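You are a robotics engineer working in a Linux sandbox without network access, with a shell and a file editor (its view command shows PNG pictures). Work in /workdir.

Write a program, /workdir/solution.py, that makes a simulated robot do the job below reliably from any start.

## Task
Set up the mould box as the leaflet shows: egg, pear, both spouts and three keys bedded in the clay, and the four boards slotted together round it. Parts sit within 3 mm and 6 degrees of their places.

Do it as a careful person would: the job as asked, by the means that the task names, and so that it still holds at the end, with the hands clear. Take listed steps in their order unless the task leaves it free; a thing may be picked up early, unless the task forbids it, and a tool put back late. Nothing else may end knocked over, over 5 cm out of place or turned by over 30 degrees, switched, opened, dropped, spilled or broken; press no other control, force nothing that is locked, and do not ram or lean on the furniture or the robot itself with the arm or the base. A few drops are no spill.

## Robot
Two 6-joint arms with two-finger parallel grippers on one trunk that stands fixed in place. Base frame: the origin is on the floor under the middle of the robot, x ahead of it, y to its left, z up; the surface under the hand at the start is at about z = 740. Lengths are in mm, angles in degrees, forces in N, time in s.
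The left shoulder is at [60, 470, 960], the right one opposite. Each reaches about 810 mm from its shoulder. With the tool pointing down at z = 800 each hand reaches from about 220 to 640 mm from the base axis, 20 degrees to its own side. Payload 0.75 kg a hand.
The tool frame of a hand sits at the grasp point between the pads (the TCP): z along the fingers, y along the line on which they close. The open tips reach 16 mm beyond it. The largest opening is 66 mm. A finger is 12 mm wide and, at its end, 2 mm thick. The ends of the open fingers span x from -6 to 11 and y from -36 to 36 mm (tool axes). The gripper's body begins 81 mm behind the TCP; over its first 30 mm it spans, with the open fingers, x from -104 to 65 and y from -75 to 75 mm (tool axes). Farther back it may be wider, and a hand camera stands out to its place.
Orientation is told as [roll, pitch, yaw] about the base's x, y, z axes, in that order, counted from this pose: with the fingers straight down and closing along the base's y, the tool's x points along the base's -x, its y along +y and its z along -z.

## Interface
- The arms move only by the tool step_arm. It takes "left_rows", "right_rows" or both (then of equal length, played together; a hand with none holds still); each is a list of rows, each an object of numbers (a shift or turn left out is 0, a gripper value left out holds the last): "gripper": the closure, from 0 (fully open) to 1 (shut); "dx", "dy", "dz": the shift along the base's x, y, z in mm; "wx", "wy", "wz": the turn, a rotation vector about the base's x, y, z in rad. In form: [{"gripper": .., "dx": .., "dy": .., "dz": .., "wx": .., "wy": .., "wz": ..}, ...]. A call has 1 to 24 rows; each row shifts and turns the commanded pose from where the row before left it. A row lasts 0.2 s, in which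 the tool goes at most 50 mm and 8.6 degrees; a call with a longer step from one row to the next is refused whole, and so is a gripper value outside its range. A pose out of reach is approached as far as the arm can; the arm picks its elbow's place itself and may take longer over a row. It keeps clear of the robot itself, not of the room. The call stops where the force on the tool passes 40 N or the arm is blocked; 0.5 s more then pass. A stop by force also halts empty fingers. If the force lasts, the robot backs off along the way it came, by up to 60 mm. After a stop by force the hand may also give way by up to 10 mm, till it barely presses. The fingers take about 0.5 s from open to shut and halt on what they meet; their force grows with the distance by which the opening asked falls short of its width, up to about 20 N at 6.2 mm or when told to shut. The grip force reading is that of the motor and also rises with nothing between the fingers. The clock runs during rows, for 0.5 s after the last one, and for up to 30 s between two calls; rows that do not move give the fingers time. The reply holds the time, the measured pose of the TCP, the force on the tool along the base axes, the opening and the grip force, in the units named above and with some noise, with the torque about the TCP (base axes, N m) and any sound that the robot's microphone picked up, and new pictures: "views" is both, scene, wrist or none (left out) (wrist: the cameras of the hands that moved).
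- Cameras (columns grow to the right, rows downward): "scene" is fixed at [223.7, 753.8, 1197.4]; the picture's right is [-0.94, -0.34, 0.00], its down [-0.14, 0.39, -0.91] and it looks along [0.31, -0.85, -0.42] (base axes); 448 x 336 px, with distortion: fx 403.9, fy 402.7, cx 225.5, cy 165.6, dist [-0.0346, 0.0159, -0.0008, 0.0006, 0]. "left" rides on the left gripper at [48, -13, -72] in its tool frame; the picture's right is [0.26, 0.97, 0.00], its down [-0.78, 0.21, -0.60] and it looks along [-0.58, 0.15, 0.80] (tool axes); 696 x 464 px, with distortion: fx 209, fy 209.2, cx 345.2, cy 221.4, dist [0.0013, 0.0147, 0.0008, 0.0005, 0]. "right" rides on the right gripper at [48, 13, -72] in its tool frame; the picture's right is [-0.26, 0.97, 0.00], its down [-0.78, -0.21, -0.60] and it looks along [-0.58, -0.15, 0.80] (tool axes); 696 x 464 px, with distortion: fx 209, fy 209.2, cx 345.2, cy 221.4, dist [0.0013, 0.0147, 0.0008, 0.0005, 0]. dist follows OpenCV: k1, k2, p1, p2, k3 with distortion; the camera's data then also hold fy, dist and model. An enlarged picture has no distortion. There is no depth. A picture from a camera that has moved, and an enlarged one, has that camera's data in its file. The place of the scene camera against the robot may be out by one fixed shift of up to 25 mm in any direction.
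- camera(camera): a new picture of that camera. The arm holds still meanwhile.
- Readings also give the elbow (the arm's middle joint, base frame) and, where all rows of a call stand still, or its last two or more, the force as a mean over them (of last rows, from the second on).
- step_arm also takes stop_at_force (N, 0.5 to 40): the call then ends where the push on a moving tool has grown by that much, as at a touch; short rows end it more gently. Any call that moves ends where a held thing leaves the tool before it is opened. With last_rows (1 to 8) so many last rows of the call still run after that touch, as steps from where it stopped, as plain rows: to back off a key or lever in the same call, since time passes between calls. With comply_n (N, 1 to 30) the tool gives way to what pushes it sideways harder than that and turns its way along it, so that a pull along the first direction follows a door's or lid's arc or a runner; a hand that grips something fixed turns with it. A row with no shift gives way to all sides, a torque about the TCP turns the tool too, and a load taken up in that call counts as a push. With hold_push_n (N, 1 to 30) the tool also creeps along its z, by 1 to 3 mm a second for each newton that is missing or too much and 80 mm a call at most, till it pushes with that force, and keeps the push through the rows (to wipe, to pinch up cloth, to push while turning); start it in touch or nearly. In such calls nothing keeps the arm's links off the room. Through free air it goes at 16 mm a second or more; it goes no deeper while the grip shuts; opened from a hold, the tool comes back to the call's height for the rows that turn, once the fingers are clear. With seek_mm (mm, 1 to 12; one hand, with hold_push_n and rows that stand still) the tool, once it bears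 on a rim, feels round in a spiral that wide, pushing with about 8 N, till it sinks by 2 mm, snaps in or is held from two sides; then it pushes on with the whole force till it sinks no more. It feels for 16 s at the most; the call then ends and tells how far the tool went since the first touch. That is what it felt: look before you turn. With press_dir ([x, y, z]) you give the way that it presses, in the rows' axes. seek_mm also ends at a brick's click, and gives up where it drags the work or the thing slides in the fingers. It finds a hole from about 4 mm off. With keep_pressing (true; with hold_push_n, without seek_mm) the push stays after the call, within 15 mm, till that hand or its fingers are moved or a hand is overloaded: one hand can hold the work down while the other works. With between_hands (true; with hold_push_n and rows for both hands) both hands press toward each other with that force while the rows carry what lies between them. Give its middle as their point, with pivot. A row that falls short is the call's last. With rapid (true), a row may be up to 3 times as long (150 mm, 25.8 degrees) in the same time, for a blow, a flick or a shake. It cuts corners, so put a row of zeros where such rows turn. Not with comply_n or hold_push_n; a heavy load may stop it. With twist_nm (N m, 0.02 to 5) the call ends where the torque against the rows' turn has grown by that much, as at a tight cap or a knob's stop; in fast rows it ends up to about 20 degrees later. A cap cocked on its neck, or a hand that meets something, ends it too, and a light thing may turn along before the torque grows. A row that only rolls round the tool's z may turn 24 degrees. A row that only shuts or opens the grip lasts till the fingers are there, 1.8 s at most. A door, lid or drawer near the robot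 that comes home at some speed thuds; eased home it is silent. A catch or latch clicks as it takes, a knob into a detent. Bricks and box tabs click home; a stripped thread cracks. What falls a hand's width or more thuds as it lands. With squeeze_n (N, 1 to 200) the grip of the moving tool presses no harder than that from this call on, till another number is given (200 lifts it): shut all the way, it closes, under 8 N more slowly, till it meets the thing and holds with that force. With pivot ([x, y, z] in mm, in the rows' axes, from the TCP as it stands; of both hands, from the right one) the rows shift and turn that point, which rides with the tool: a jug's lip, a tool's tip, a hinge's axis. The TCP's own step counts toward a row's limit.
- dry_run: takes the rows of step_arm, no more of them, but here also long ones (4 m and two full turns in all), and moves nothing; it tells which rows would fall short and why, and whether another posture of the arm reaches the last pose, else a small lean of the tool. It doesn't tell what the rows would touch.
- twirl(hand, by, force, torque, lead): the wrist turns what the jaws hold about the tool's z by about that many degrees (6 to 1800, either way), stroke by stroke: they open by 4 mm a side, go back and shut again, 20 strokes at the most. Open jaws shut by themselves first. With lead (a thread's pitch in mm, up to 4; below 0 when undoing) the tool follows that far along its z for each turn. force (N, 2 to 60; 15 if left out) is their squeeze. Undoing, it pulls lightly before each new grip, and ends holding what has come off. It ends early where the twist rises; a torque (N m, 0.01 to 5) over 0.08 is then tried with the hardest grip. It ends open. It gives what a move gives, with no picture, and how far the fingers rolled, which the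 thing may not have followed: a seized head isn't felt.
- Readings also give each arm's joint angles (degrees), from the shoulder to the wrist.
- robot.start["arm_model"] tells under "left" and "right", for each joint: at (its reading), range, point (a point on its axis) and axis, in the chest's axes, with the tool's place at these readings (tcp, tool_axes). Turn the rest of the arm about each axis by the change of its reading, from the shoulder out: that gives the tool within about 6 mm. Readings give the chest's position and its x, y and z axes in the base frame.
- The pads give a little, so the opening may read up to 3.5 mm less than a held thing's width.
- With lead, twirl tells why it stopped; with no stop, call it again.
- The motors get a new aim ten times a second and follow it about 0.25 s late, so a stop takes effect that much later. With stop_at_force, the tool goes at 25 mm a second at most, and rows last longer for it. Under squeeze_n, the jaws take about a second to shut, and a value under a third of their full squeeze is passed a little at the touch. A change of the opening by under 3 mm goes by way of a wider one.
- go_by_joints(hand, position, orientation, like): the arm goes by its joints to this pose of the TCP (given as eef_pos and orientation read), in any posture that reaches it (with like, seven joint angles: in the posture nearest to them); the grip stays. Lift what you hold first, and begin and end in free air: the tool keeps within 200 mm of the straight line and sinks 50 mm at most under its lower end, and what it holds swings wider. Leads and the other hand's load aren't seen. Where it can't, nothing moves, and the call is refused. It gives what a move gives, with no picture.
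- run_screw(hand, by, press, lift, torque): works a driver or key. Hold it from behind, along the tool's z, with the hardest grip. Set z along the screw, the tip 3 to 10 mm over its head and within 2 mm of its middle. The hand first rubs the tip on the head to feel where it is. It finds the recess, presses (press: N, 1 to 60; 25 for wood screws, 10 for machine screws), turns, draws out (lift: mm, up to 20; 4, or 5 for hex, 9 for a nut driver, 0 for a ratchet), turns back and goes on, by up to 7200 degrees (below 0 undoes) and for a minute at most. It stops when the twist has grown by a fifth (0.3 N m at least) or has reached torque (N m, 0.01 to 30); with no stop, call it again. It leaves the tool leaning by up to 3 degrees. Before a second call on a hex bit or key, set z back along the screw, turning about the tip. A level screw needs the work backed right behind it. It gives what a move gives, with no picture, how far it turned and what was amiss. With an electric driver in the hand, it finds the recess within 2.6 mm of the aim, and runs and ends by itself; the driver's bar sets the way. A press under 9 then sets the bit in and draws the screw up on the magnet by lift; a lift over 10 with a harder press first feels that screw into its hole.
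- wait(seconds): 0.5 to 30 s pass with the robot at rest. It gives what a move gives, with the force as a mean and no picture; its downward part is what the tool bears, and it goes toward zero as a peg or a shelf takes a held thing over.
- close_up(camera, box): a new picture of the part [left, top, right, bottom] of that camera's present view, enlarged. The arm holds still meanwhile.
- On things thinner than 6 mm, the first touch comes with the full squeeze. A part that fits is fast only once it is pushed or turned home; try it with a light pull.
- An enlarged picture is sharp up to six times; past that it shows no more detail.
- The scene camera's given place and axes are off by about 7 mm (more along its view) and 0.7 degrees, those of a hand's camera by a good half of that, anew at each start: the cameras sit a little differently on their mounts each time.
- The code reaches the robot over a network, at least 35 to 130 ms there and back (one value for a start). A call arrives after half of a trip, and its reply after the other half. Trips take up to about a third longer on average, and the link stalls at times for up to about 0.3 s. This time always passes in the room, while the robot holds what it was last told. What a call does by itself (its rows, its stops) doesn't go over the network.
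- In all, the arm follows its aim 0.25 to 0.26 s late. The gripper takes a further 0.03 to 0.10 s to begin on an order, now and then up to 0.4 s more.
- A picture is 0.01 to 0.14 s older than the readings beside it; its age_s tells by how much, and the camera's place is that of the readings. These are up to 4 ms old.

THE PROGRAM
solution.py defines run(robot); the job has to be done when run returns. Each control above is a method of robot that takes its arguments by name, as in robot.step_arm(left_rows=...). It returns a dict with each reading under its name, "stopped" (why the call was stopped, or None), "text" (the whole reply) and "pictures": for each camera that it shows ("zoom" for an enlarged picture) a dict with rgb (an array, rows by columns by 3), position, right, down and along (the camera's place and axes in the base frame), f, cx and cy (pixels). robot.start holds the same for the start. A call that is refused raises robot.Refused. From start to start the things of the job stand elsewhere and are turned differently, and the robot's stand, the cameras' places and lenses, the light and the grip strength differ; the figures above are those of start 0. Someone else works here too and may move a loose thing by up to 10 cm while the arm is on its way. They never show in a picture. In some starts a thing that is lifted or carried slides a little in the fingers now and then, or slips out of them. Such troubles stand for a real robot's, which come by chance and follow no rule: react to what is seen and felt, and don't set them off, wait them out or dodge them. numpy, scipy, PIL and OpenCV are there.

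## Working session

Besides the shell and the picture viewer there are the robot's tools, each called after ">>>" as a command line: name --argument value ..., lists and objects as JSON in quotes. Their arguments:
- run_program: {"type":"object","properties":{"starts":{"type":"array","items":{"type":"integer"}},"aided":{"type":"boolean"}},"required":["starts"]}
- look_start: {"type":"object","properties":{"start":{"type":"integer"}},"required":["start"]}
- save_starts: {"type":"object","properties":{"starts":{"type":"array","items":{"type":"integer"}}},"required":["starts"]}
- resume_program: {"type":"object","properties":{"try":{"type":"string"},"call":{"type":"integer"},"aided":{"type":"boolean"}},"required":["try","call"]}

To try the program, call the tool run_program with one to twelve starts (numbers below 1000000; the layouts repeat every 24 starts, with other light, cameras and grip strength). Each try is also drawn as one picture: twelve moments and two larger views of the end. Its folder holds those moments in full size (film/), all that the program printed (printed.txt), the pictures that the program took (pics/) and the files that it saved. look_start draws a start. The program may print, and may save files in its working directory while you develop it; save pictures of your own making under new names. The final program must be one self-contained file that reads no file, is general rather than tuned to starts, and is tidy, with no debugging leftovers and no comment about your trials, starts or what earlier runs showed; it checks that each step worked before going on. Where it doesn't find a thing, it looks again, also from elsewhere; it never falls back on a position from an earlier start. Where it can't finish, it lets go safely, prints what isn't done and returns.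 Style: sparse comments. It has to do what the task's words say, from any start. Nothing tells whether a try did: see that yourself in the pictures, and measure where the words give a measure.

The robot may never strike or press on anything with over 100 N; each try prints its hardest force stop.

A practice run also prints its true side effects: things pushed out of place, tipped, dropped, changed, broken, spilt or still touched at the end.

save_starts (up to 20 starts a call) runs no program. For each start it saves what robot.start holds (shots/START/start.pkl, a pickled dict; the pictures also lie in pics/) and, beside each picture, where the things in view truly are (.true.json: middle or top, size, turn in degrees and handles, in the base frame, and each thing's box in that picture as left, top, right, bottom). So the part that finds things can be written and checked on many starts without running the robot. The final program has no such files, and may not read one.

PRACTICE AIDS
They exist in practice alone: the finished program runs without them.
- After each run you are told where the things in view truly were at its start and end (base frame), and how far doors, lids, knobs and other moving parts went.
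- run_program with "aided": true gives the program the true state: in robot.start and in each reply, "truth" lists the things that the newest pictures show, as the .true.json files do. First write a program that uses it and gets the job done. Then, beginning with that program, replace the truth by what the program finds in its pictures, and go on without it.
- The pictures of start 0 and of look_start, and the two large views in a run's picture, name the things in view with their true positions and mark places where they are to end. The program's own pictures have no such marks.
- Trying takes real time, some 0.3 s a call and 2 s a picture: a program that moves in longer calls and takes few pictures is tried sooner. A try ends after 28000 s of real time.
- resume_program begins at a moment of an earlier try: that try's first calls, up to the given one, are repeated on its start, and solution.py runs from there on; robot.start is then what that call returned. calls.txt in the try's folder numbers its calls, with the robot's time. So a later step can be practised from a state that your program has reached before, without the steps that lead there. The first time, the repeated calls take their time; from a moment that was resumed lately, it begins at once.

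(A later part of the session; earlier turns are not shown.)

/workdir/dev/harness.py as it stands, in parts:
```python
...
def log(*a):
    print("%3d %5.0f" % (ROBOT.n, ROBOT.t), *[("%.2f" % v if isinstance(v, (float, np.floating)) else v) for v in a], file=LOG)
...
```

>>> run_program --starts '[25,26,30,37,41,42,46,47]'

```text
start 25: the program ran to its end; ended at 941 s after 535 calls; force stops 0; side effects: none; picture: runs/025_start25/film.png
truly, at the start (base frame, mm): mould board middle [552.0, -1.0, 763.0], turned 10.0 degrees; clay egg middle [383.0, -418.0, 759.0], turned -84.0 degrees; pouring spout middle [473.0, -239.0, 774.0], turned -98.0 degrees; clay pear middle [332.0, -150.0, 757.0], turned -146.0 degrees; pouring spout middle [457.0, -348.0, 774.0], turned -98.0 degrees; mould key middle [523.0, -458.0, 753.0], turned 113.0 degrees; mould key middle [552.0, -399.0, 753.0], turned 125.0 degrees; mould key middle [670.0, -228.0, 753.0], turned 128.0 degrees; long board middle [313.0, 254.0, 788.0], turned -98.0 degrees; short board middle [359.0, 248.0, 788.0], turned -98.0 degrees; long board middle [404.0, 242.0, 788.0], turned -98.0 degrees; short board middle [450.0, 235.0, 788.0], turned -98.0 degrees; model rest middle [456.0, -262.0, 755.0], turned -98.0 degrees; key block middle [555.0, -235.0, 748.0], turned -90.0 degrees; board rack middle [381.0, 245.0, 754.0], turned -98.0 degrees
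truly, at the end (base frame, mm): mould board middle [537.0, 7.0, 763.0], turned 9.0 degrees; clay egg middle [507.0, 5.0, 786.0], turned -166.0 degrees; pouring spout middle [500.0, 47.0, 785.0], turned 8.0 degrees; clay pear middle [566.0, 13.0, 786.0], turned 9.0 degrees; pouring spout middle [560.0, 54.0, 786.0], turned 8.0 degrees; mould key middle [597.0, -28.0, 790.0], turned -99.0 degrees; mould key middle [530.0, 51.0, 790.0], turned 76.0 degrees; mould key middle [490.0, -44.0, 790.0], turned 166.0 degrees; long board middle [527.0, 70.0, 798.0], turned 9.0 degrees; short board middle [355.0, 249.0, 788.0], turned -98.0 degrees; long board middle [545.0, -55.0, 798.0], turned -171.0 degrees; short board middle [447.0, 236.0, 788.0], turned -98.0 degrees; key block middle [555.0, -235.0, 748.0], turned -90.0 degrees; model rest middle [455.0, -262.0, 755.0], turned -99.0 degrees; board rack middle [378.0, 246.0, 754.0], turned -98.0 degrees; leaflet middle [814.0, 3.0, 873.0], turned -86.0 degrees
Trying again: the left arm stopped: stopped in row 5 (left hand): the held thing left the tool; the commanded pose is now the measured one
Trying again: the left arm stopped: stopped in row 6 (left hand): the held thing left the tool; the commanded pose is now the measured one
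Trying again: the left arm stopped: stopped in row 6 (left hand): the held thing left the tool; the commanded pose is now the measured one
Left as it is: the left arm stopped: stopped in row 6 (left hand): the held thing left the tool; the commanded pose is now the measured one
Trying again: the left arm stopped: stopped in row 10 (left hand): the held thing left the tool; the commanded pose is now the measured one
Trying again: no way to bring the short to its place
enough: no way to bring the short to its place
535 940.2 173 cpu 74

start 26: the program ran to its end; ended at 1104 s after 665 calls; force stops 0; side effects: none; picture: runs/025_start26/film.png
truly, at the start (base frame, mm): mould board middle [465.0, 6.0, 763.0], turned 12.0 degrees; clay egg middle [687.0, -168.0, 759.0], turned -143.0 degrees; pouring spout middle [461.0, -236.0, 774.0], turned -91.0 degrees; clay pear middle [375.0, -275.0, 757.0], turned -17.0 degrees; pouring spout middle [458.0, -346.0, 774.0], turned -91.0 degrees; mould key middle [667.0, -228.0, 753.0], turned -159.0 degrees; mould key middle [588.0, -257.0, 753.0], turned 42.0 degrees; mould key middle [261.0, -313.0, 753.0], turned -96.0 degrees; long board middle [538.0, 304.0, 788.0], turned -117.0 degrees; short board middle [579.0, 283.0, 788.0], turned -117.0 degrees; long board middle [620.0, 262.0, 788.0], turned -117.0 degrees; short board middle [661.0, 241.0, 788.0], turned -117.0 degrees; model rest middle [447.0, -260.0, 755.0], turned -91.0 degrees; key block middle [538.0, -233.0, 748.0], turned -97.0 degrees; board rack middle [600.0, 273.0, 754.0], turned -117.0 degrees
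truly, at the end (base frame, mm): mould board middle [466.0, 6.0, 763.0], turned 12.0 degrees; clay egg middle [436.0, 2.0, 786.0], turned 13.0 degrees; pouring spout middle [427.0, 42.0, 785.0], turned 12.0 degrees; clay pear middle [495.0, 13.0, 786.0], turned 12.0 degrees; pouring spout middle [486.0, 56.0, 785.0], turned 12.0 degrees; mould key middle [422.0, -49.0, 790.0], turned -109.0 degrees; mould key middle [527.0, -26.0, 790.0], turned 6.0 degrees; mould key middle [456.0, 49.0, 790.0], turned -150.0 degrees; long board middle [452.0, 68.0, 798.0], turned 12.0 degrees; short board middle [537.0, 22.0, 798.0], turned -77.0 degrees; long board middle [480.0, -55.0, 798.0], turned -168.0 degrees; short board middle [394.0, -9.0, 798.0], turned 103.0 degrees; model rest middle [446.0, -261.0, 755.0], turned -92.0 degrees; key block middle [538.0, -233.0, 748.0], turned -97.0 degrees; board rack middle [575.0, 286.0, 754.0], turned -117.0 degrees
Trying again: the left arm stopped: stopped in row 8 (left hand): the held thing left the tool; the commanded pose is now the measured one
Trying again: no short was found
Trying again: no short was found
Trying again: no short was found
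Trying again: no short was found
enough: no short was found
665 1103.8 212 cpu 87

start 30: the program ran to its end; ended at 528 s after 302 calls; force stops 0; side effects: none; picture: runs/025_start30/film.png
truly, at the start (base frame, mm): mould board middle [570.0, 29.0, 763.0], turned 177.0 degrees; clay egg middle [626.0, -271.0, 759.0], turned -96.0 degrees; pouring spout middle [478.0, -216.0, 774.0], turned -87.0 degrees; clay pear middle [355.0, -207.0, 757.0], turned 146.0 degrees; pouring spout middle [483.0, -326.0, 774.0], turned -87.0 degrees; mould key middle [623.0, -181.0, 753.0], turned -171.0 degrees; mould key middle [419.0, -435.0, 753.0], turned -175.0 degrees; mould key middle [388.0, -315.0, 753.0], turned 55.0 degrees; long board middle [474.0, 271.0, 788.0], turned -96.0 degrees; short board middle [520.0, 266.0, 788.0], turned -96.0 degrees; long board middle [566.0, 261.0, 788.0], turned -96.0 degrees; short board middle [611.0, 256.0, 788.0], turned -96.0 degrees; model rest middle [466.0, -242.0, 755.0], turned -87.0 degrees; key block middle [555.0, -235.0, 748.0], turned -90.0 degrees; board rack middle [543.0, 263.0, 754.0], turned -96.0 degrees
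truly, at the end (base frame, mm): mould board middle [535.0, 50.0, 763.0], turned 174.0 degrees; clay egg middle [564.0, 44.0, 786.0], turned 173.0 degrees; pouring spout middle [500.0, 11.0, 785.0], turned 174.0 degrees; clay pear middle [505.0, 53.0, 786.0], turned 173.0 degrees; pouring spout middle [560.0, 3.0, 785.0], turned 174.0 degrees; mould key middle [623.0, -181.0, 753.0], turned -171.0 degrees; mould key middle [382.0, -220.0, 750.0], turned -152.0 degrees; mould key middle [530.0, 6.0, 790.0], turned 160.0 degrees; long board middle [474.0, 271.0, 788.0], turned -96.0 degrees; short board middle [520.0, 266.0, 788.0], turned -96.0 degrees; long board middle [566.0, 261.0, 788.0], turned -96.0 degrees; short board middle [611.0, 256.0, 788.0], turned -96.0 degrees; model rest middle [465.0, -244.0, 755.0], turned -87.0 degrees; key block middle [555.0, -235.0, 748.0], turned -90.0 degrees
Trying again: the left arm stopped: stopped in row 5 (left hand): the held thing left the tool; the commanded pose is now the measured one
Trying again: the left arm stopped: stopped in row 6 (left hand): the held thing left the tool; the commanded pose is now the measured one
Trying again: the left arm stopped: stopped in row 4 (left hand): the held thing left the tool; the commanded pose is now the measured one
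Left as it is: the left arm stopped: stopped in row 4 (left hand): the held thing left the tool; the commanded pose is now the measured one
Trying again: the key can't be put down as it is held
Trying again: the key has moved
enough: the key has moved
302 528.0 96 cpu 51

start 37: the program ran to its end; ended at 317 s after 165 calls; force stops 0; side effects: none; picture: runs/025_start37/film.png
truly, at the start (base frame, mm): mould board middle [575.0, -58.0, 763.0], turned -92.0 degrees; clay egg middle [554.0, -405.0, 759.0], turned 30.0 degrees; pouring spout middle [424.0, -321.0, 774.0], turned -84.0 degrees; clay pear middle [390.0, -149.0, 757.0], turned 124.0 degrees; pouring spout middle [436.0, -430.0, 774.0], turned -84.0 degrees; mould key middle [383.0, -14.0, 753.0], turned 177.0 degrees; mould key middle [617.0, -304.0, 753.0], turned 49.0 degrees; mould key middle [286.0, -49.0, 753.0], turned 123.0 degrees; long board middle [466.0, 192.0, 788.0], turned -73.0 degrees; short board middle [510.0, 205.0, 788.0], turned -73.0 degrees; long board middle [554.0, 218.0, 788.0], turned -73.0 degrees; short board middle [598.0, 232.0, 788.0], turned -73.0 degrees; board rack middle [532.0, 212.0, 754.0], turned -73.0 degrees; model rest middle [413.0, -347.0, 755.0], turned -84.0 degrees; key block middle [556.0, -294.0, 748.0], turned -83.0 degrees
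truly, at the end (base frame, mm): mould board middle [571.0, -60.0, 763.0], turned -93.0 degrees; clay egg middle [575.0, -30.0, 786.0], turned -93.0 degrees; pouring spout middle [505.0, -279.0, 750.0], turned 151.0 degrees; clay pear middle [570.0, -90.0, 787.0], turned -92.0 degrees; pouring spout middle [436.0, -431.0, 774.0], turned -84.0 degrees; mould key middle [383.0, -14.0, 753.0], turned 177.0 degrees; mould key middle [617.0, -304.0, 753.0], turned 49.0 degrees; mould key middle [286.0, -49.0, 753.0], turned 123.0 degrees; long board middle [466.0, 192.0, 788.0], turned -73.0 degrees; short board middle [510.0, 205.0, 788.0], turned -73.0 degrees; long board middle [554.0, 218.0, 788.0], turned -73.0 degrees; short board middle [598.0, 232.0, 788.0], turned -73.0 degrees; model rest middle [413.0, -348.0, 755.0], turned -84.0 degrees; key block middle [556.0, -294.0, 748.0], turned -83.0 degrees; leaflet middle [808.0, -113.0, 873.0], turned -88.0 degrees
Trying again: the right arm stopped: stopped in row 6 (right hand): the held thing left the tool; the commanded pose is now the measured one
Trying again: the right arm stopped: stopped in row 6 (right hand): the held thing left the tool; the commanded pose is now the measured one
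Trying again: the right arm stopped: stopped in row 6 (right hand): the held thing left the tool; the commanded pose is now the measured one
Left as it is: the right arm stopped: stopped in row 6 (right hand): the held thing left the tool; the commanded pose is now the measured one
Trying again: the pear can't be put down as it is held
Trying again: the right arm stopped: stopped in row 4 (right hand): the held thing left the tool; the commanded pose is now the measured one
enough: the right arm stopped: stopped in row 4 (right hand): the held thing left the tool; the commanded pose is now the measured one
165 316.8 48 cpu 37

start 41: the program ran to its end; ended at 434 s after 236 calls; force stops 0; side effects: none; picture: runs/025_start41/film.png
truly, at the start (base frame, mm): mould board middle [597.0, -57.0, 763.0], turned -88.0 degrees; clay egg middle [433.0, -366.0, 759.0], turned -153.0 degrees; pouring spout middle [511.0, -303.0, 774.0], turned -90.0 degrees; clay pear middle [584.0, -427.0, 757.0], turned 105.0 degrees; pouring spout middle [510.0, -413.0, 774.0], turned -90.0 degrees; mould key middle [387.0, -72.0, 753.0], turned 43.0 degrees; mould key middle [361.0, -306.0, 753.0], turned 166.0 degrees; mould key middle [339.0, -156.0, 753.0], turned -112.0 degrees; long board middle [421.0, 131.0, 788.0], turned -61.0 degrees; short board middle [461.0, 153.0, 788.0], turned -61.0 degrees; long board middle [501.0, 175.0, 788.0], turned -61.0 degrees; short board middle [541.0, 198.0, 788.0], turned -61.0 degrees; model rest middle [497.0, -328.0, 755.0], turned -90.0 degrees; board rack middle [481.0, 164.0, 754.0], turned -61.0 degrees; key block middle [605.0, -285.0, 748.0], turned -90.0 degrees
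truly, at the end (base frame, mm): mould board middle [597.0, -57.0, 763.0], turned -88.0 degrees; clay egg middle [599.0, -27.0, 786.0], turned -88.0 degrees; pouring spout middle [650.0, -26.0, 783.0], turned -90.0 degrees; clay pear middle [598.0, -87.0, 787.0], turned -92.0 degrees; pouring spout middle [511.0, -412.0, 774.0], turned -90.0 degrees; mould key middle [387.0, -72.0, 753.0], turned 43.0 degrees; mould key middle [361.0, -306.0, 753.0], turned 166.0 degrees; mould key middle [339.0, -156.0, 753.0], turned -112.0 degrees; long board middle [421.0, 131.0, 788.0], turned -61.0 degrees; short board middle [461.0, 153.0, 788.0], turned -61.0 degrees; long board middle [501.0, 175.0, 788.0], turned -61.0 degrees; short board middle [541.0, 198.0, 788.0], turned -61.0 degrees; key block middle [605.0, -285.0, 748.0], turned -90.0 degrees; board rack middle [481.0, 164.0, 754.0], turned -61.0 degrees; model rest middle [496.0, -327.0, 755.0], turned -90.0 degrees; leaflet middle [853.0, -59.0, 873.0], turned -90.0 degrees
Trying again: no egg was found
Trying again: a pose is out of the right arm's reach
Trying again: no hand can push there
Trying again: no hand can push there
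Trying again: no hand can push there
enough: no hand can push there
236 433.4 92 cpu 69

start 42: the program ran to its end; ended at 355 s after 230 calls; force stops 0; side effects: none; picture: runs/025_start42/film.png
truly, at the start (base frame, mm): mould board middle [399.0, 46.0, 763.0], turned 180.0 degrees; clay egg middle [611.0, -328.0, 759.0], turned -84.0 degrees; pouring spout middle [491.0, -192.0, 774.0], turned -92.0 degrees; clay pear middle [417.0, -87.0, 757.0], turned -169.0 degrees; pouring spout middle [488.0, -302.0, 774.0], turned -92.0 degrees; mould key middle [501.0, -394.0, 753.0], turned -49.0 degrees; mould key middle [680.0, -287.0, 753.0], turned 34.0 degrees; mould key middle [736.0, -224.0, 753.0], turned -103.0 degrees; long board middle [579.0, 293.0, 788.0], turned -109.0 degrees; short board middle [622.0, 278.0, 788.0], turned -109.0 degrees; long board middle [666.0, 263.0, 788.0], turned -109.0 degrees; short board middle [709.0, 247.0, 788.0], turned -109.0 degrees; model rest middle [477.0, -217.0, 755.0], turned -92.0 degrees; key block middle [605.0, -185.0, 748.0], turned -90.0 degrees
truly, at the end (base frame, mm): mould board middle [399.0, 46.0, 763.0], turned 180.0 degrees; clay egg middle [429.0, 43.0, 786.0], turned 180.0 degrees; pouring spout middle [429.0, 4.0, 786.0], turned 180.0 degrees; clay pear middle [369.0, 46.0, 786.0], turned 180.0 degrees; pouring spout middle [369.0, 2.0, 785.0], turned 180.0 degrees; mould key middle [399.0, 2.0, 790.0], turned 59.0 degrees; mould key middle [345.0, 90.0, 790.0], turned 80.0 degrees; mould key middle [736.0, -224.0, 753.0], turned -103.0 degrees; long board middle [579.0, 293.0, 788.0], turned -109.0 degrees; short board middle [622.0, 278.0, 788.0], turned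 -109.0 degrees; long board middle [666.0, 263.0, 788.0], turned -109.0 degrees; short board middle [709.0, 247.0, 788.0], turned -109.0 degrees; model rest middle [476.0, -216.0, 755.0], turned -92.0 degrees; key block middle [605.0, -185.0, 748.0], turned -90.0 degrees; board rack middle [644.0, 270.0, 754.0], turned -109.0 degrees
Trying again: no way to bring the key to its place
Trying again: no way to bring the key to its place
Trying again: no way to bring the key to its place
Trying again: no way to bring the key to its place
Trying again: no way to bring the key to its place
enough: no way to bring the key to its place
230 354.2 91 cpu 59

start 46: the program ran to its end; ended at 807 s after 474 calls; force stops 0; side effects: mld key is still touched; mld key does not stay where it was left; picture: runs/025_start46/film.png
truly, at the start (base frame, mm): mould board middle [541.0, -27.0, 763.0], turned 174.0 degrees; clay egg middle [695.0, -277.0, 759.0], turned 167.0 degrees; pouring spout middle [435.0, -275.0, 774.0], turned -101.0 degrees; clay pear middle [539.0, -367.0, 757.0], turned -177.0 degrees; pouring spout middle [414.0, -383.0, 774.0], turned -101.0 degrees; mould key middle [336.0, -33.0, 753.0], turned -23.0 degrees; mould key middle [448.0, -463.0, 753.0], turned 138.0 degrees; mould key middle [376.0, -114.0, 753.0], turned 47.0 degrees; long board middle [336.0, 260.0, 788.0], turned -97.0 degrees; short board middle [381.0, 255.0, 788.0], turned -97.0 degrees; long board middle [427.0, 249.0, 788.0], turned -97.0 degrees; short board middle [473.0, 244.0, 788.0], turned -97.0 degrees; board rack middle [404.0, 252.0, 754.0], turned -97.0 degrees; model rest middle [417.0, -297.0, 755.0], turned -101.0 degrees
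truly, at the end (base frame, mm): mould board middle [541.0, 35.0, 763.0], turned 173.0 degrees; clay egg middle [570.0, 28.0, 786.0], turned 22.0 degrees; pouring spout middle [506.0, -3.0, 786.0], turned 173.0 degrees; clay pear middle [511.0, 38.0, 786.0], turned 173.0 degrees; pouring spout middle [565.0, -14.0, 785.0], turned 173.0 degrees; mould key middle [336.0, -33.0, 753.0], turned -23.0 degrees; mould key middle [448.0, -463.0, 753.0], turned 138.0 degrees; mould key middle [538.0, -10.0, 804.0], turned -91.0 degrees; long board middle [336.0, 260.0, 788.0], turned -97.0 degrees; short board middle [381.0, 255.0, 788.0], turned -97.0 degrees; long board middle [427.0, 249.0, 788.0], turned -97.0 degrees; short board middle [473.0, 244.0, 788.0], turned -97.0 degrees; key block middle [591.0, -235.0, 748.0], turned -99.0 degrees; leaflet middle [807.0, 39.0, 873.0], turned -82.0 degrees; board rack middle [404.0, 252.0, 754.0], turned -97.0 degrees; model rest middle [415.0, -299.0, 755.0], turned -101.0 degrees
Trying again: something is in the way
Trying again: the left arm stopped: stopped in row 6 (left hand): the held thing left the tool; the commanded pose is now the measured one
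Trying again: the left arm stopped: stopped in row 6 (left hand): the held thing left the tool; the commanded pose is now the measured one
Left as it is: the left arm stopped: stopped in row 6 (left hand): the held thing left the tool; the commanded pose is now the measured one
Trying again: something is in the right hand's way
Trying again: the key doesn't go into its place
enough: the key doesn't go into its place
474 806.6 140 cpu 57

start 47: the program ran to its end; ended at 1027 s after 585 calls; force stops 0; side effects: none; picture: runs/025_start47/film.png
truly, at the start (base frame, mm): mould board middle [376.0, 7.0, 763.0], turned -21.0 degrees; clay egg middle [455.0, -227.0, 760.0], turned -89.0 degrees; pouring spout middle [429.0, -290.0, 774.0], turned -77.0 degrees; clay pear middle [594.0, 58.0, 757.0], turned 26.0 degrees; pouring spout middle [453.0, -397.0, 774.0], turned -77.0 degrees; mould key middle [302.0, -165.0, 753.0], turned 108.0 degrees; mould key middle [613.0, -207.0, 753.0], turned -31.0 degrees; mould key middle [679.0, -267.0, 753.0], turned -159.0 degrees; long board middle [489.0, 306.0, 788.0], turned -113.0 degrees; short board middle [532.0, 288.0, 788.0], turned -113.0 degrees; long board middle [574.0, 271.0, 788.0], turned -113.0 degrees; short board middle [617.0, 253.0, 788.0], turned -113.0 degrees; board rack middle [553.0, 280.0, 754.0], turned -113.0 degrees; model rest middle [421.0, -317.0, 755.0], turned -77.0 degrees; key block middle [516.0, -259.0, 748.0], turned -77.0 degrees
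truly, at the end (base frame, mm): mould board middle [378.0, 5.0, 763.0], turned -21.0 degrees; clay egg middle [351.0, 18.0, 786.0], turned -22.0 degrees; pouring spout middle [366.0, 57.0, 785.0], turned -21.0 degrees; clay pear middle [406.0, -5.0, 787.0], turned -21.0 degrees; pouring spout middle [422.0, 37.0, 785.0], turned -21.0 degrees; mould key middle [394.0, 47.0, 790.0], turned 61.0 degrees; mould key middle [413.0, -55.0, 790.0], turned 6.0 degrees; mould key middle [312.0, -17.0, 790.0], turned -1.0 degrees; long board middle [355.0, -53.0, 798.0], turned -21.0 degrees; short board middle [446.0, -20.0, 798.0], turned 69.0 degrees; long board middle [400.0, 65.0, 798.0], turned 159.0 degrees; short board middle [309.0, 32.0, 798.0], turned -111.0 degrees; key block middle [516.0, -259.0, 748.0], turned -77.0 degrees; model rest middle [419.0, -316.0, 755.0], turned -77.0 degrees; board rack middle [514.0, 296.0, 754.0], turned -113.0 degrees
Trying again: the pear doesn't show in the hand
Trying again: the pear doesn't show in the hand
Trying again: the pear is not where it was
Trying again: no hand can push there
Trying again: no hand can push there
enough: no hand can push there
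585 1026.7 194 cpu 78
```

```bash
cd /workdir; cat > L <<'EOF'
#!/bin/bash
# L run pattern from to width
awk -v a=${3:-0} -v b=${4:-99999} '$1>=a && $1<=b' /workdir/runs/$1/log.txt | grep -E "$2" | sed 's/array//g; s/np.float64//g; s/  */ /g; s/(\[ */[/g; s/\])/]/g' | cut -c1-${5:-230}
EOF
chmod +x L; for s in 25 30 37 41 46; do echo == $s; ./L 025_start$s "slid|TROUB|calib" 0 130; ./L 025_start$s "draw m" 0 75 | head -10 | awk '{printf "%s/%s:%s,%s  ",$5,$6,$7,$8} END{print ""}'; done
```

```text
== 25
 32 52 calibrated [549. 0.3 740. 0. 0. 10.7] ([1. , -0.5, 0.4, -2.7, 1.2, 5.5], [-1.1, -0.1, -0.2, -0.1, 0. , 0.1]) ([1.3, 0. , 0.1, -2.5, -0.8, 2. ], [0.1, 0.2, -0.9, 0.3, -0.1, 0. ])
 59 117 slide left at [490.1 -0.2 796.2] lean 30 to -78 camx 100 to [452.8 -7.3 796.2] gap 19.20
 61 120 slid ([10.5, 4. , 1.7], [11.2, -9. , -3.8]) gap 12.20
 61 120 TROUBLE the left arm stopped: stopped in row 5 (left hand): the held thing left the tool; the commanded pose is now the measured one
 72 140 slide left at [486.9 1.9 795.8] lean 30 to -78 camx 100 to [449.6 -5.5 795.8] gap 19.20
 74 144 slid ([10.2, 3.4, 1.2], [11.8, -8.4, -3.4]) gap 11.80
 74 144 TROUBLE the left arm stopped: stopped in row 6 (left hand): the held thing left the tool; the commanded pose is now the measured one
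 85 163 slide left at [481.2 5.1 795.6] lean 30 to -79 camx 100 to [443.9 -1.8 795.6] gap 19.20
 87 167 slid ([10. , 3.4, 1.3], [10.6, -8.7, -4.7]) gap 12.20
 87 167 TROUBLE the left arm stopped: stopped in row 6 (left hand): the held thing left the tool; the commanded pose is now the measured one
123 246 TROUBLE the left arm stopped: stopped in row 10 (left hand): the held thing left the tool; the commanded pose is now the measured one
0/0.00:0,14.78  38/0.00:4,14.54  38/-20.00:6,14.54  38/20.00:6,14.54  80/0.00:9,14.54  80/-20.00:11,14.54  80/20.00:11,14.54  120/0.00:16,14.54  120/-20.00:14,14.54  120/20.00:48,14.54  
== 30
 36 58 calibrated [571.3 35.2 740. 0. 0. 177.4] ([0.4, -0.1, 0.2, 0.5, 0.5, 0.6], [-0.2, -0.4, -0.6, -0.2, -0. , 0. ]) ([0.9, -0.1, 0.3, -0.7, -2.4, 1.7], [0.2, 0.5, -0.3, 0. , -0.3, 0. ])
 61 116 slide left at [512.6 30.2 796.5] lean 30 to -92 camx 87 to [392.7 35.7 796.5] gap 19.10
 63 120 slid ([10.2, 1.4, 6.3], [12. , -7.9, -2.2]) gap 12.20
 63 120 TROUBLE the left arm stopped: stopped in row 5 (left hand): the held thing left the tool; the commanded pose is now the measured one
 74 139 slide left at [503.4 35.9 797.1] lean 30 to -94 camx 86 to [383.5 41.4 797.1] gap 18.50
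 76 143 slid ([10.8, 1.6, 5.7], [12. , -9. , -2.6]) gap 12.30
 76 143 TROUBLE the left arm stopped: stopped in row 6 (left hand): the held thing left the tool; the commanded pose is now the measured one
 87 162 slide left at [494.2 42. 796. ] lean 30 to -94 camx 85 to [414.3 47. 796. ] gap 18.50
 90 168 slid ([7.2, 3.4, 1.2], [11.4, -7.3, -4.7]) ([12.8, 6.1, 6.7], [11.8, -3.5, -2.3]) gap 12.30
 90 168 TROUBLE the left arm stopped: stopped in row 4 (left hand): the held thing left the tool; the commanded pose is now the measured one
0/0.00:0,47.54  38/0.00:4,47.54  38/-20.00:6,47.54  38/20.00:6,47.54  80/0.00:9,15.12  80/-20.00:11,15.12  80/20.00:11,15.12  120/0.00:12,14.76  120/-20.00:74,14.76  120/20.00:14,14.76  
== 37
 31 51 calibrated [569.9 -56.4 740. -0. -0. -92.6] ([-1.5, 0.1, 0.2, 4.2, 0.4, -1.6], [0.4, 0.3, -0.4, 0.1, -0.4, -0. ]) ([-1. , -0.2, 0.1, 2.9, 1.5, -1.5], [0.2, 0.1, 0.7, -0.1, -0.5, -0. ])
 59 122 slide right at [574.1 -56.4 794.4] lean 30 to -2 camx -2 to [536.2 -54.7 794.4] gap 21.20
 60 124 slid gap 10.10
 60 124 TROUBLE the right arm stopped: stopped in row 6 (right hand): the held thing left the tool; the commanded pose is now the measured one
 71 142 slide right at [571.6 -57.7 795.2] lean 30 to -2 camx -2 to [533.6 -55.9 795.2] gap 20.60
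 72 144 slid gap 12.20
 72 144 TROUBLE the right arm stopped: stopped in row 6 (right hand): the held thing left the tool; the commanded pose is now the measured one
 83 164 slide right at [571.5 -57.8 793.4] lean 30 to -2 camx -2 to [533.6 -55.9 793.4] gap 21.80
 84 166 slid gap 11.90
 84 166 TROUBLE the right arm stopped: stopped in row 6 (right hand): the held thing left the tool; the commanded pose is now the measured one
124 247 TROUBLE the pear can't be put down as it is held
0/0.00:0,51.75  38/0.00:4,21.47  38/-20.00:6,21.47  38/20.00:6,21.47  80/0.00:17,21.47  80/-20.00:15,21.47  80/20.00:15,21.47  120/0.00:20,21.47  120/-20.00:22,21.47  120/20.00:22,21.47  
== 41
 32 54 calibrated [602.9 -53. 740. 0. 0. -88.4] ([-0.2, -0.3, 0.7, 1.7, -2.2, 3.4], [-0.2, -0. , -0.5, -0.2, -0.1, 0. ]) ([-0.2, -0.3, 0. , 2.1, -2.2, -0.7], [-0.9, 0.9, -0.4, 0.1, -0.2, -0. ])
 89 182 TROUBLE no egg was found

== 46
 33 56 calibrated [541.3 -26.6 740. 0. 0. 174.3] ([-0.1, -0.1, 0.3, 0.3, -0.7, -0.4], [0.3, 0.1, -0.2, 0.1, -0.3, -0. ]) ([-0.2, -0.2, 0.5, 0.3, -0.8, -2.5], [0.3, 0.1, 0.4, -0.1, -0.4, -0. ])
 58 116 slide right at [486.6 24. 795.5] lean 21 to 84 camx 84 to [414.5 58.7 795.5] gap 19.50
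 60 119 slid ([14.4, -9.4, 1.7], [9. , 5.6, -1.5]) ([27.4, -16.4, 6.7], [16. , 6.6, -1. ]) gap 16.80
 60 119 TROUBLE something is in the way
 70 144 slide left at [487. 31.3 795.6] lean 31 to -96 camx 84 to [450.1 22.1 795.6] gap 18.80
 72 148 slid ([10. , 2.5, 4.7], [8.9, -5.6, -1.4]) gap 12.50
 72 148 TROUBLE the left arm stopped: stopped in row 6 (left hand): the held thing left the tool; the commanded pose is now the measured one
 83 166 slide left at [483.6 34. 796.4] lean 31 to -96 camx 83 to [446.6 25. 796.4] gap 18.80
 84 168 slid gap 12.20
 84 168 TROUBLE the left arm stopped: stopped in row 6 (left hand): the held thing left the tool; the commanded pose is now the measured one
0/0.00:0,20.11  38/0.00:8,20.11  38/-20.00:6,20.11  38/20.00:10,20.11  80/0.00:17,20.11  80/-20.00:11,18.17  80/20.00:15,18.17  120/0.00:20,18.17  120/-20.00:18,18.17  120/20.00:22,18.17  
```

```bash
cd /workdir; ./L 025_start25 "plan|deliv|lower|set |TROUBLE|slid|draw r|rack|watch" 90 9999 200
```

```text
102 200 delivery station 2 of 37 raised 0.00 at [335.5 3. 769.8] lean 2 to 34 camx -150
108 213 lower True miss None [-0.8 -1.2 -1.9] [-0.2 -0.3 4.3] F [-2.7 -5.3 6.5]
111 219 === plan 0 egg left cost 4.19 1 at [338.1 4.5 770.7] lean 11 to -150 camx -150
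122 244 delivery station 0 of 1 raised 6.81 at [508.2 15.5 795.3] lean 26 to -76 camx -80
123 246 TROUBLE the left arm stopped: stopped in row 10 (left hand): the held thing left the tool; the commanded pose is now the measured one
129 254 === plan 0 egg left cost 4.43 1 at [403.9 -33.9 774. ] lean 15 to -45 camx -96
138 274 delivery station 0 of 1 raised 6.32 at [508.3 16.2 796.2] lean 27 to -83 camx -76
145 283 lower True miss ([8.7, -2.6, 6.6], (2.2334218012450924)) [0.1 0.1 0. ] [0.5 0. 0.1] F [-0.3 -0.5 2.2]
151 288 set 0 egg True 0.96 off [-0.4 -0.3 1.5] turn 4.34 2
151 288 === plan 1 pear right cost 10.71 37 at [ 333. -157. 771.1] lean 4 to 39 camx -65
161 313 delivery station 2 of 37 raised 0.00 at [338.6 4.3 770.6] lean 4 to 147 camx 33
166 324 lower True miss None [ 0.5 -0.3 -0.1] [0.9 0.5 3.3] F [ 1.3 -0.1 4.3]
169 329 === plan 1 pear left cost 5.69 1 at [346.2 10. 770.2] lean 22 to -142 camx -153
180 356 delivery station 0 of 1 raised 9.72 at [560.2 35.2 790.3] lean 42 to -78 camx -81
187 368 lower True miss ([2. , 2.7, 5.1], (1.4118422828893264)) [ 0.5 -0.1 0.8] [ 1.3 -0.4 2.4] F [-4. 1.7 1.4]
193 372 set 1 pear True 0.92 off [ 0. -0.3 0.8] turn 2.15 2
193 372 === plan 2 spout right cost 6.62 1 at [ 466.6 -236.8 786.6] lean 21 to -18 camx -6
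203 398 delivery station 0 of 1 raised 10.86 at [493.4 39.3 796.3] lean 33 to 50 camx 109
215 418 lower True miss ([0.4, 0.1, 0.8], (0.20217691671267773)) [-1.1 -0.7 -3. ] [-0.8 1. -0.4] F [-4.9 -4.8 1.6]
221 423 set 2 spout False 0.95 off [ 0.5 10.5 -2.7] turn 0.57 2
229 444 lower True miss None [ 0.7 -0.7 0.5] [ 0.6 -0.1 0.4] [ 0.8 -0.2 -0.5] F [ 0. -0.6 1.3]
229 444 slide left at [492.7 87.2 803.4] lean 15 to -60 camx -164 to [495.6 64.9 803.9] gap 0.00
232 448 slid ([1.2, 0.5, 0.7], [-5.9, 5.9, 2. ]) ([2.1, 2.3, 2.5], [-6.4, 6.6, 4. ]) ([2.1, 1.9, 2.4], [-5.2, 7. , 3.4]) gap 0.00
238 453 set 2 spout True 0.95 off [ 0.1 0.6 -0.1] turn 0.76 2
238 453 === plan 3 spout right cost 8.73 37 at [ 461.7 -349.9 788.6] lean 4 to 88 camx 172
247 477 delivery station 3 of 37 raised 0.00 at [329.8 -0.7 762.8] lean 12 to 62 camx -119
252 487 lower True miss None [-0.2 1.1 1.9] [-0.3 1.6 3.2] F [0.9 0.4 4. ]
255 492 === plan 3 spout left cost 2.74 1 at [332.4 6.9 763.9] lean 9 to -120 camx -120
266 516 delivery station 0 of 1 raised 6.17 at [552.7 62.4 799. ] lean 25 to -48 camx -86
276 526 lower True miss ([-0.5, -0.5, -0.2], (0.4340298082832538)) [ 0.1 -1.5 0.4] [ 0.5 -1. 0.8] F [-5.2 4.3 0.9]
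282 531 set 3 spout False 1.00 off [ 0. 1.9 -0.4] turn 0.57 2
288 541 lower True miss None [ 0.7 -1.3 1.4] [ 0.2 -0.5 0.4] [ 0.8 -0.6 1.1] F [-0.2 -0.1 2.1]
288 541 slide left at [548.5 95. 804. ] lean 28 to -60 camx -77 to [549.9 81.6 802.9] gap 0.00
290 544 slid ([1.6, 1.9, -0.4], [-6.2, 5.5, 1. ]) ([1.8, 1.9, -0.4], [-4.9, 5.4, 1.1]) gap 0.00
296 549 set 3 spout True 0.99 off [-0. -1.5 0.4] turn 0.78 2
296 549 === plan 4 key right cost 4.36 1 at [ 556.1 -406.2 763.1] lean 35 to 108 camx 108
305 571 delivery station 0 of 1 raised 0.00 at [521.1 39.4 804.8] lean 35 to 61 camx 62
317 588 lower True miss ([-0.1, -0.3, 0.2], (0.6906491520604412)) [-0.4 0.1 1. ] [-0.2 0.6 2.7] F [ 0.6 -0.3 2.3]
323 592 set 4 key True 0.92 off [0.4 0.2 0.9] turn 3.05 2
323 592 === plan 5 key right cost 3.24 1 at [ 528.7 -447.6 763.2] lean 35 to -116 camx -116
332 614 delivery station 0 of 1 raised 2.11 at [586.2 -31.6 798.4] lean 35 to 29 camx 30
345 634 lower False miss ([-0.1, -0.4, -1.1], (0.28462699243622025)) [0.2 1.3 1.5] [1.7 0.9 6.7] F [-4.9 -4.2 4.3]
347 640 watch 3.73 326.20 [ 198.7 -292.2 -262.1] at [404.2 232. 983.2] lean 28 to 0 camx 90
360 649 lower True miss ([-0.1, -0.7, 0. ], (0.22965103274243492)) [-0. -0.1 1.3] [0.1 0.3 1.9] F [-0.6 -1.1 2.2]
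366 654 set 5 key True 1.00 off [ 0. -0.6 0.5] turn 3.27 2
366 654 === plan 6 key right cost 1.61 1 at [ 662.1 -231.1 765. ] lean 30 to 36 camx 36
376 682 delivery station 0 of 1 raised 0.00 at [485.1 -52.8 803.9] lean 31 to 73 camx 73
389 701 lower True miss ([-0.2, -0.3, -0.1], (0.335880388657132)) [-0.2 0.2 1.1] [ 0.2 -0.3 1.1] F [-0.6 -0.4 3.9]
395 706 set 6 key True 0.97 off [0. 0. 0.9] turn 2.44 2
399 709 set 1 pear True 0.91 off [0.6 0.2 1.1] turn 0.62 2
400 709 set 2 spout False 0.95 off [ 0.1 11.8 -2. ] turn 6.61 2
401 709 set 3 spout False 0.91 off [ 0.3 12. -2.1] turn 7.62 2
402 709 set 6 key True 1.00 off [-0.1 -0.6 0.4] turn 2.21 2
403 709 set 4 key True 0.80 off [0.7 0.1 0.6] turn 3.85 2
404 709 set 5 key True 0.92 off [ 0.3 -1.5 0.1] turn 2.68 2
405 709 set 0 egg True 1.00 off [-0.5 -1.2 1.4] turn 1.39 2
413 733 lower True miss None [-0.1 0. 0.7] [-0.7 -0.7 1. ] [-0.5 -0.9 1.7] F [0. 0.4 1.6]
413 733 slide left at [491.2 88.1 805.6] lean 15 to -60 camx -165 to [495.5 65.4 803.9] gap 0.00
416 737 slid ([2. , -0.2, 1.3], [-5.1, 4.1, 1.3]) ([3.6, 2.4, 3.1], [-6.3, 6.7, 4. ]) ([3.6, 2.1, 3.1], [-5.9, 5.7, 3.6]) gap 0.00
422 742 set 2 spout True 0.95 off [-0. 1.3 0.1] turn 0.52 2
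428 753 lower True miss None [ 1.1 0.4 -0.3] [1.5 0.4 1. ] [1.7 0.3 1.3] F [ 0.6 -0.5 0.8]
428 753 slide left at [551.4 101.5 804.6] lean 28 to -60 camx -163 to [553.8 77.1 803.3] gap 0.00
431 757 slid ([1.8, 0.6, 0.2], [-5.4, 3.6, 0.8]) ([0.7, 1.5, 0.7], [-3. , 2.9, 1.3]) ([1.2, 0.7, 0.7], [-1.4, 1.8, 1.1]) gap 0.00
437 762 set 3 spout True 0.96 off [-0.4 -0.8 0.4] turn 0.66 2
441 765 set 1 pear True 0.89 off [0.5 0.4 1.1] turn 1.30 2
442 765 set 2 spout True 0.97 off [ 0.4 0.9 -0.1] turn 1.74 2
443 765 set 3 spout True 0.98 off [ 0.3 -1. 0.3] turn 0.84 2
444 765 set 6 key True 0.83 off [ 0.9 -1.2 -0.2] turn 1.49 2
445 765 set 4 key True 0.94 off [0.5 0.9 1.7] turn 1.46 2
446 765 set 5 key True 0.80 off [0.1 0.1 1. ] turn 4.69 2
447 765 set 0 egg True 0.94 off [ 0.3 -0.8 0.9] turn 2.55 2
447 765 draw rack 0 0.00 0 0.00
447 765 draw rack 38 0.00 4 0.00
447 765 draw rack 38 -20.00 6 0.00
447 765 draw rack 38 20.00 6 0.00
447 765 draw rack 80 0.00 9 0.00
447 765 draw rack 80 -20.00 11 0.00
447 765 draw rack 80 20.00 11 0.00
447 765 draw rack 120 0.00 42 0.00
447 765 draw rack 120 -20.00 44 0.00
447 765 draw rack 120 20.00 44 0.00
447 765 === plan 7 long left cost 1.40 1 at [308.8 263.5 820.8] lean 28 to -97 camx -97
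457 787 delivery station 0 of 1 raised 0.00 at [513.7 68.7 828.2] lean 28 to 9 camx 10
461 806 watch 4.06 332.99 [ 12.9 361.5 -250.6] at [ 517.2 -262.9 1002.2] lean 15 to 60 camx -74
478 828 lower True miss ([-0.5, -0.6, 0.3], (0.4268484834221722)) [-0.5 -1. -0.5] [0.9 0.2 0.4] [ 0.8 0.1 -0.3] [ 1.2 2.2 -0.8] [1.8 1. 0.2] [ 1.4 -0.4 1.1] [0.7 0.3 0.5] F [-1.2 1.1 3.8]
483 832 set 7 long True 0.75 off [-0.8 0.8 -0.5] turn 0.67 2
483 832 === plan 8 long left cost 6.45 19 at [397.5 241. 824. ] lean 0 to 0 camx 83
491 849 delivery station 4 of 19 raised 0.00 at [330.2 -1.4 814.3] lean 1 to -113 camx 90
498 867 lower True miss None [ 0. 0.1 -0.1] [ 0.1 -0.3 2.2] F [-0.5 -0.4 3.1]
501 871 === plan 8 long right cost 1.46 1 at [330.1 -10.3 812.8] lean 28 to 90 camx 90
512 896 delivery station 0 of 1 raised 0.00 at [534.8 -56.7 827.6] lean 28 to 11 camx 9
516 916 watch 3.91 320.82 [ 119.6 -331. -264.1] at [ 443.8 249.5 1015.9] lean 15 to -30 camx 89
530 935 lower True miss ([-0.1, 1.4, 1.4], (0.32401807700041846)) [ 1.1 -0.8 0.6] [-0.1 -0.7 1.6] [-0.9 -2.2 -1.6] [ 0.6 -3.2 -0.7] [ 0.7 -2. 1.4] [ 0.3 -0.9 1.2] [-0.5 -0.8 1.5] F [-2.2 -1.5 1.4]
535 940 set 8 long True 0.76 off [-0.6 -2. 1.2] turn 0.97 2
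535 940 TROUBLE no way to bring the short to its place
```

```bash
cd /workdir; ./L 025_start26 "plan|lower|set |TROUBLE|slid|rack [01]|watch" 0 9999 190 | grep -v "draw" | awk '!(/set [0-6] .* True/)' | tail -42; echo; ./L 025_start26 "held" 520 600 200 | tail -4
```

```text
291 506 watch 3.82 332.09 [ 317.5 -166.8 -254.9] at [233.3 134. 965.5] lean 15 to -60 camx 151
303 518 lower True miss ([-0.8, -0.4, -2.7], (0.2000106202430392)) [-0.2 0.3 1.4] [-0.7 -0.1 0.8] F [-4.1 -4.4 2.1]
309 522 === plan 6 key right cost 1.58 1 at [ 657.6 -225.6 764.9] lean 30 to 36 camx 36
334 564 lower True miss ([1.2, 0.3, 0.7], (0.27267726525248914)) [ 0.3 -0.6 0. ] [-0.7 -0.5 0.4] F [0.4 0.3 1.2]
346 571 set 2 spout False 0.98 off [-0.5 12.3 -2.3] turn 8.68 2
358 594 lower True miss None [ 0.3 -0.3 0.1] [ 0.7 -0.4 0.8] F [ 0.9 -0.1 1.4]
358 594 slide left at [417.8 89.3 804.3] lean 15 to -90 camx -166 to [422.6 65.6 803.5] gap 0.00
361 598 slid ([1. , 0.1, 1.1], [-3.5, 3.4, 0.2]) ([3.2, 3.4, 2.7], [-4.4, 5.7, 3.9]) ([3.1, 1.3, 2.7], [-3.5, 6.6, 3.6]) gap 0.00
374 605 set 3 spout False 0.98 off [ 0.1 2.1 -1. ] turn 1.59 2
382 616 lower True miss None [-0.1 0.5 -2.1] [-0.1 0.8 -0.4] F [-0.8 0.9 1.7]
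382 616 slide left at [475.4 92.8 803.5] lean 15 to -59 camx -165 to [478.9 78.1 803.9] gap 0.00
384 619 slid ([1.3, 0.9, 1. ], [-5.6, 5.4, 2.4]) ([1.3, 0.8, 1.1], [-3.7, 4.4, 1. ]) gap 0.00
406 640 slide left at [532.8 314.1 822.8] lean 1 to 130 camx -116 to [498.7 330.9 822.8] gap 8.10
410 646 slid ([1.9, -0.3, -0.8], [6.1, -2.4, -3. ]) ([1.7, -1.2, 0.4], [5.7, -3.7, -1.8]) ([-0.2, 1.1, 0.1], [4. , -1.6, -2. ]) ([-1.1, 1.2, 0.3], [2.9, -2. , -3. ]) gap 8.10
415 652 === plan 7 long left cost 0.10 1 at [497.4 332.5 824.9] lean 7 to -118 camx -116
428 683 watch 4.02 324.26 [ -62. 346.4 -264.1] at [ 515.7 -238.3 1010.7] lean 15 to 60 camx -59
446 706 lower True miss ([-0.1, -0.9, 1. ], (0.11182930615266264)) [-0.4 -0.9 0.4] [ 0.4 -0.9 0.5] [ 0.6 -0.3 0.5] [2.1 1.9 0.6] [3.2 1.2 1. ] [ 2.6 -0.6 2.5] [ 0.3 -0.3 1.2] F [-2.3 3.7 1.9
451 710 set 7 long True 0.78 off [-2.3 0.1 0.9] turn 0.46 2
451 710 === plan 8 long left cost 5.46 19 at [575.9 284.4 824. ] lean 0 to 0 camx 64
469 749 lower True miss None [ 0.4 -0.3 0.9] [-0.3 -1. 3.8] F [-1.8 2.1 3. ]
472 753 === plan 8 long right cost 0.40 1 at [306. -7.8 814.8] lean 14 to 90 camx 90
488 798 watch 3.84 320.94 [ 119.6 -331. -264.1] at [ 380.7 253. 1010.7] lean 15 to -30 camx 89
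508 825 lower True miss ([0.7, 0.7, -4.7], (0.6268175021484828)) [2. 1.5 2.1] [2.1 1.6 3.7] [2.3 1.6 5.1] [ 2.8 -2.9 2.6] [ 4.1 -2. 5.1] [ 4.3 -0.3 6. ] [ 3.5 -0.2 4.7] F [0.5 0.4 0.7]
513 830 set 8 long True 0.74 off [ 0.2 -0.1 0.3] turn 0.19 2
513 830 === plan 9 short left cost 2.17 1 at [541.9 315.8 819.5] lean 35 to -116 camx -116
526 867 watch 3.92 335.85 [ 335. 92.8 -269.8] at [ 223. -54.7 1023.2] lean 15 to 60 camx -166
545 892 lower True miss ([1.3, 0.2, 1.3], (0.2938301401095191)) [-0.3 0.4 -0.1] [-0.9 0.6 0.2] [-0.4 -0.2 1.1] [-0.4 -0. 0.3] [-1.2 -0.7 0.1] [-0.4 -0.9 -0.7] [ 0.2 -1.3 2.8] [ 0.2 -2.2 4.2]
550 897 set 9 short True 0.89 off [ 0.3 -0.3 1.1] turn 0.75 1
550 897 === plan 10 short left cost 4.12 1 at [615.4 261.5 822.8] lean 14 to 64 camx 64
567 946 watch 4.89 277.73 [ 279.3 241.4 -239.4] at [ 203.3 -189.7 1001.7] lean 28 to 90 camx -153
591 984 lower False miss ([0.6, 0.1, 0.9], (0.2992875413672402)) [0.2 0.1 1. ] [-0. 0.2 0.9] [-0.1 0.4 0.1] [ 0.5 0.3 -0.9] [ 0.4 0.4 -1.5] [1.7 0.3 1.6] [2.7 0.8 1.2] [ 2.8 -0.4 7.8] F [ 0.
606 1007 lower False miss ([-0.2, -0.8, 1.5], (1.1002831298616507)) [ 0.2 -0.5 0.2] [0.3 0.1 0.8] [ 0.5 0.3 -1.1] [ 0.1 0.7 -0.9] [ 0.2 -0.1 0.4] [-0.1 -0. 1.9] [ 0.9 -0.4 4.2] [2.1 0.4 2.3]
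621 1030 lower False miss ([-0.9, 0.5, -1.4], (0.32442518119206115)) [0. 0.3 0.3] [ 0.1 0.3 -1.3] [-0.7 -0.5 0.3] [-0.5 -0.3 0.2] [-0.5 -0.3 0.8] [ 0.6 -0.3 -0.8] [1.3 0. 0.1] [2.2 0.4 0.4] 
644 1067 lower True miss ([-0.1, -1. , 2. ], (0.7741824611122042)) [-0.1 -0.4 1.7] [ 0.1 -0.2 -1.2] [ 0. -0.6 1.4] [0.4 0.2 1.8] [ 0.7 -0. 1. ] [ 0.9 -0.3 0.7] [0.6 0.4 0.4] [1.7 0.5 0.8] [ 
649 1072 set 10 short False 0.63 off [-0.5 -2.4 4.9] turn 0.88 1
649 1072 === plan 10 short left cost 0.32 1 at [390.3 -1.4 837.7] lean 14 to -74 camx -76
662 1100 watch 5.08 275.72 [ 279.3 241.4 -239.4] at [ 204.1 -190.9 1001.8] lean 28 to 90 camx -153
665 1104 TROUBLE the left arm stopped: stopped in row 8 (left hand): the held thing left the tool; the commanded pose is now the measured one
665 1104 TROUBLE no short was found
665 1104 TROUBLE no short was found
665 1104 TROUBLE no short was found
665 1104 TROUBLE no short was found

575 956 held short 2 0.89 915.15 gap 8.10 at [-0.4 -0.7 33.6] axis [0.222, -0.012, -0.975] shift [ 0.6 -0.8 -2.4 -0.8 0.6 0.3] one [-0. 3.5 5.5] 1.03
583 971 held short 2 0.88 914.29 gap 8.10 at [-0.6 -0.7 34.2] axis [0.226, -0.009, -0.974] shift [-0.2 0.1 0.6 0.2 -0.2 0. ] one [-0.2 -0.3 -2.3] 0.82
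594 988 held short 2 0.84 958.03 gap 8.10 at [-1.9 -0.1 37.3] axis [0.232, 0.008, -0.973] shift [-1.4 1.1 3.7 1.4 -0.6 -0.6] one [ 0.1 -0.2 -0.3] 0.83
597 992 held short 2 0.89 937.14 gap 8.10 at [-1. -0.3 36.2] axis [0.227, -0.005, -0.974] shift [-0.5 0.6 2.6 0.5 -0.3 -0.1] one [-0.1 -0. -1. ] 0.41
```

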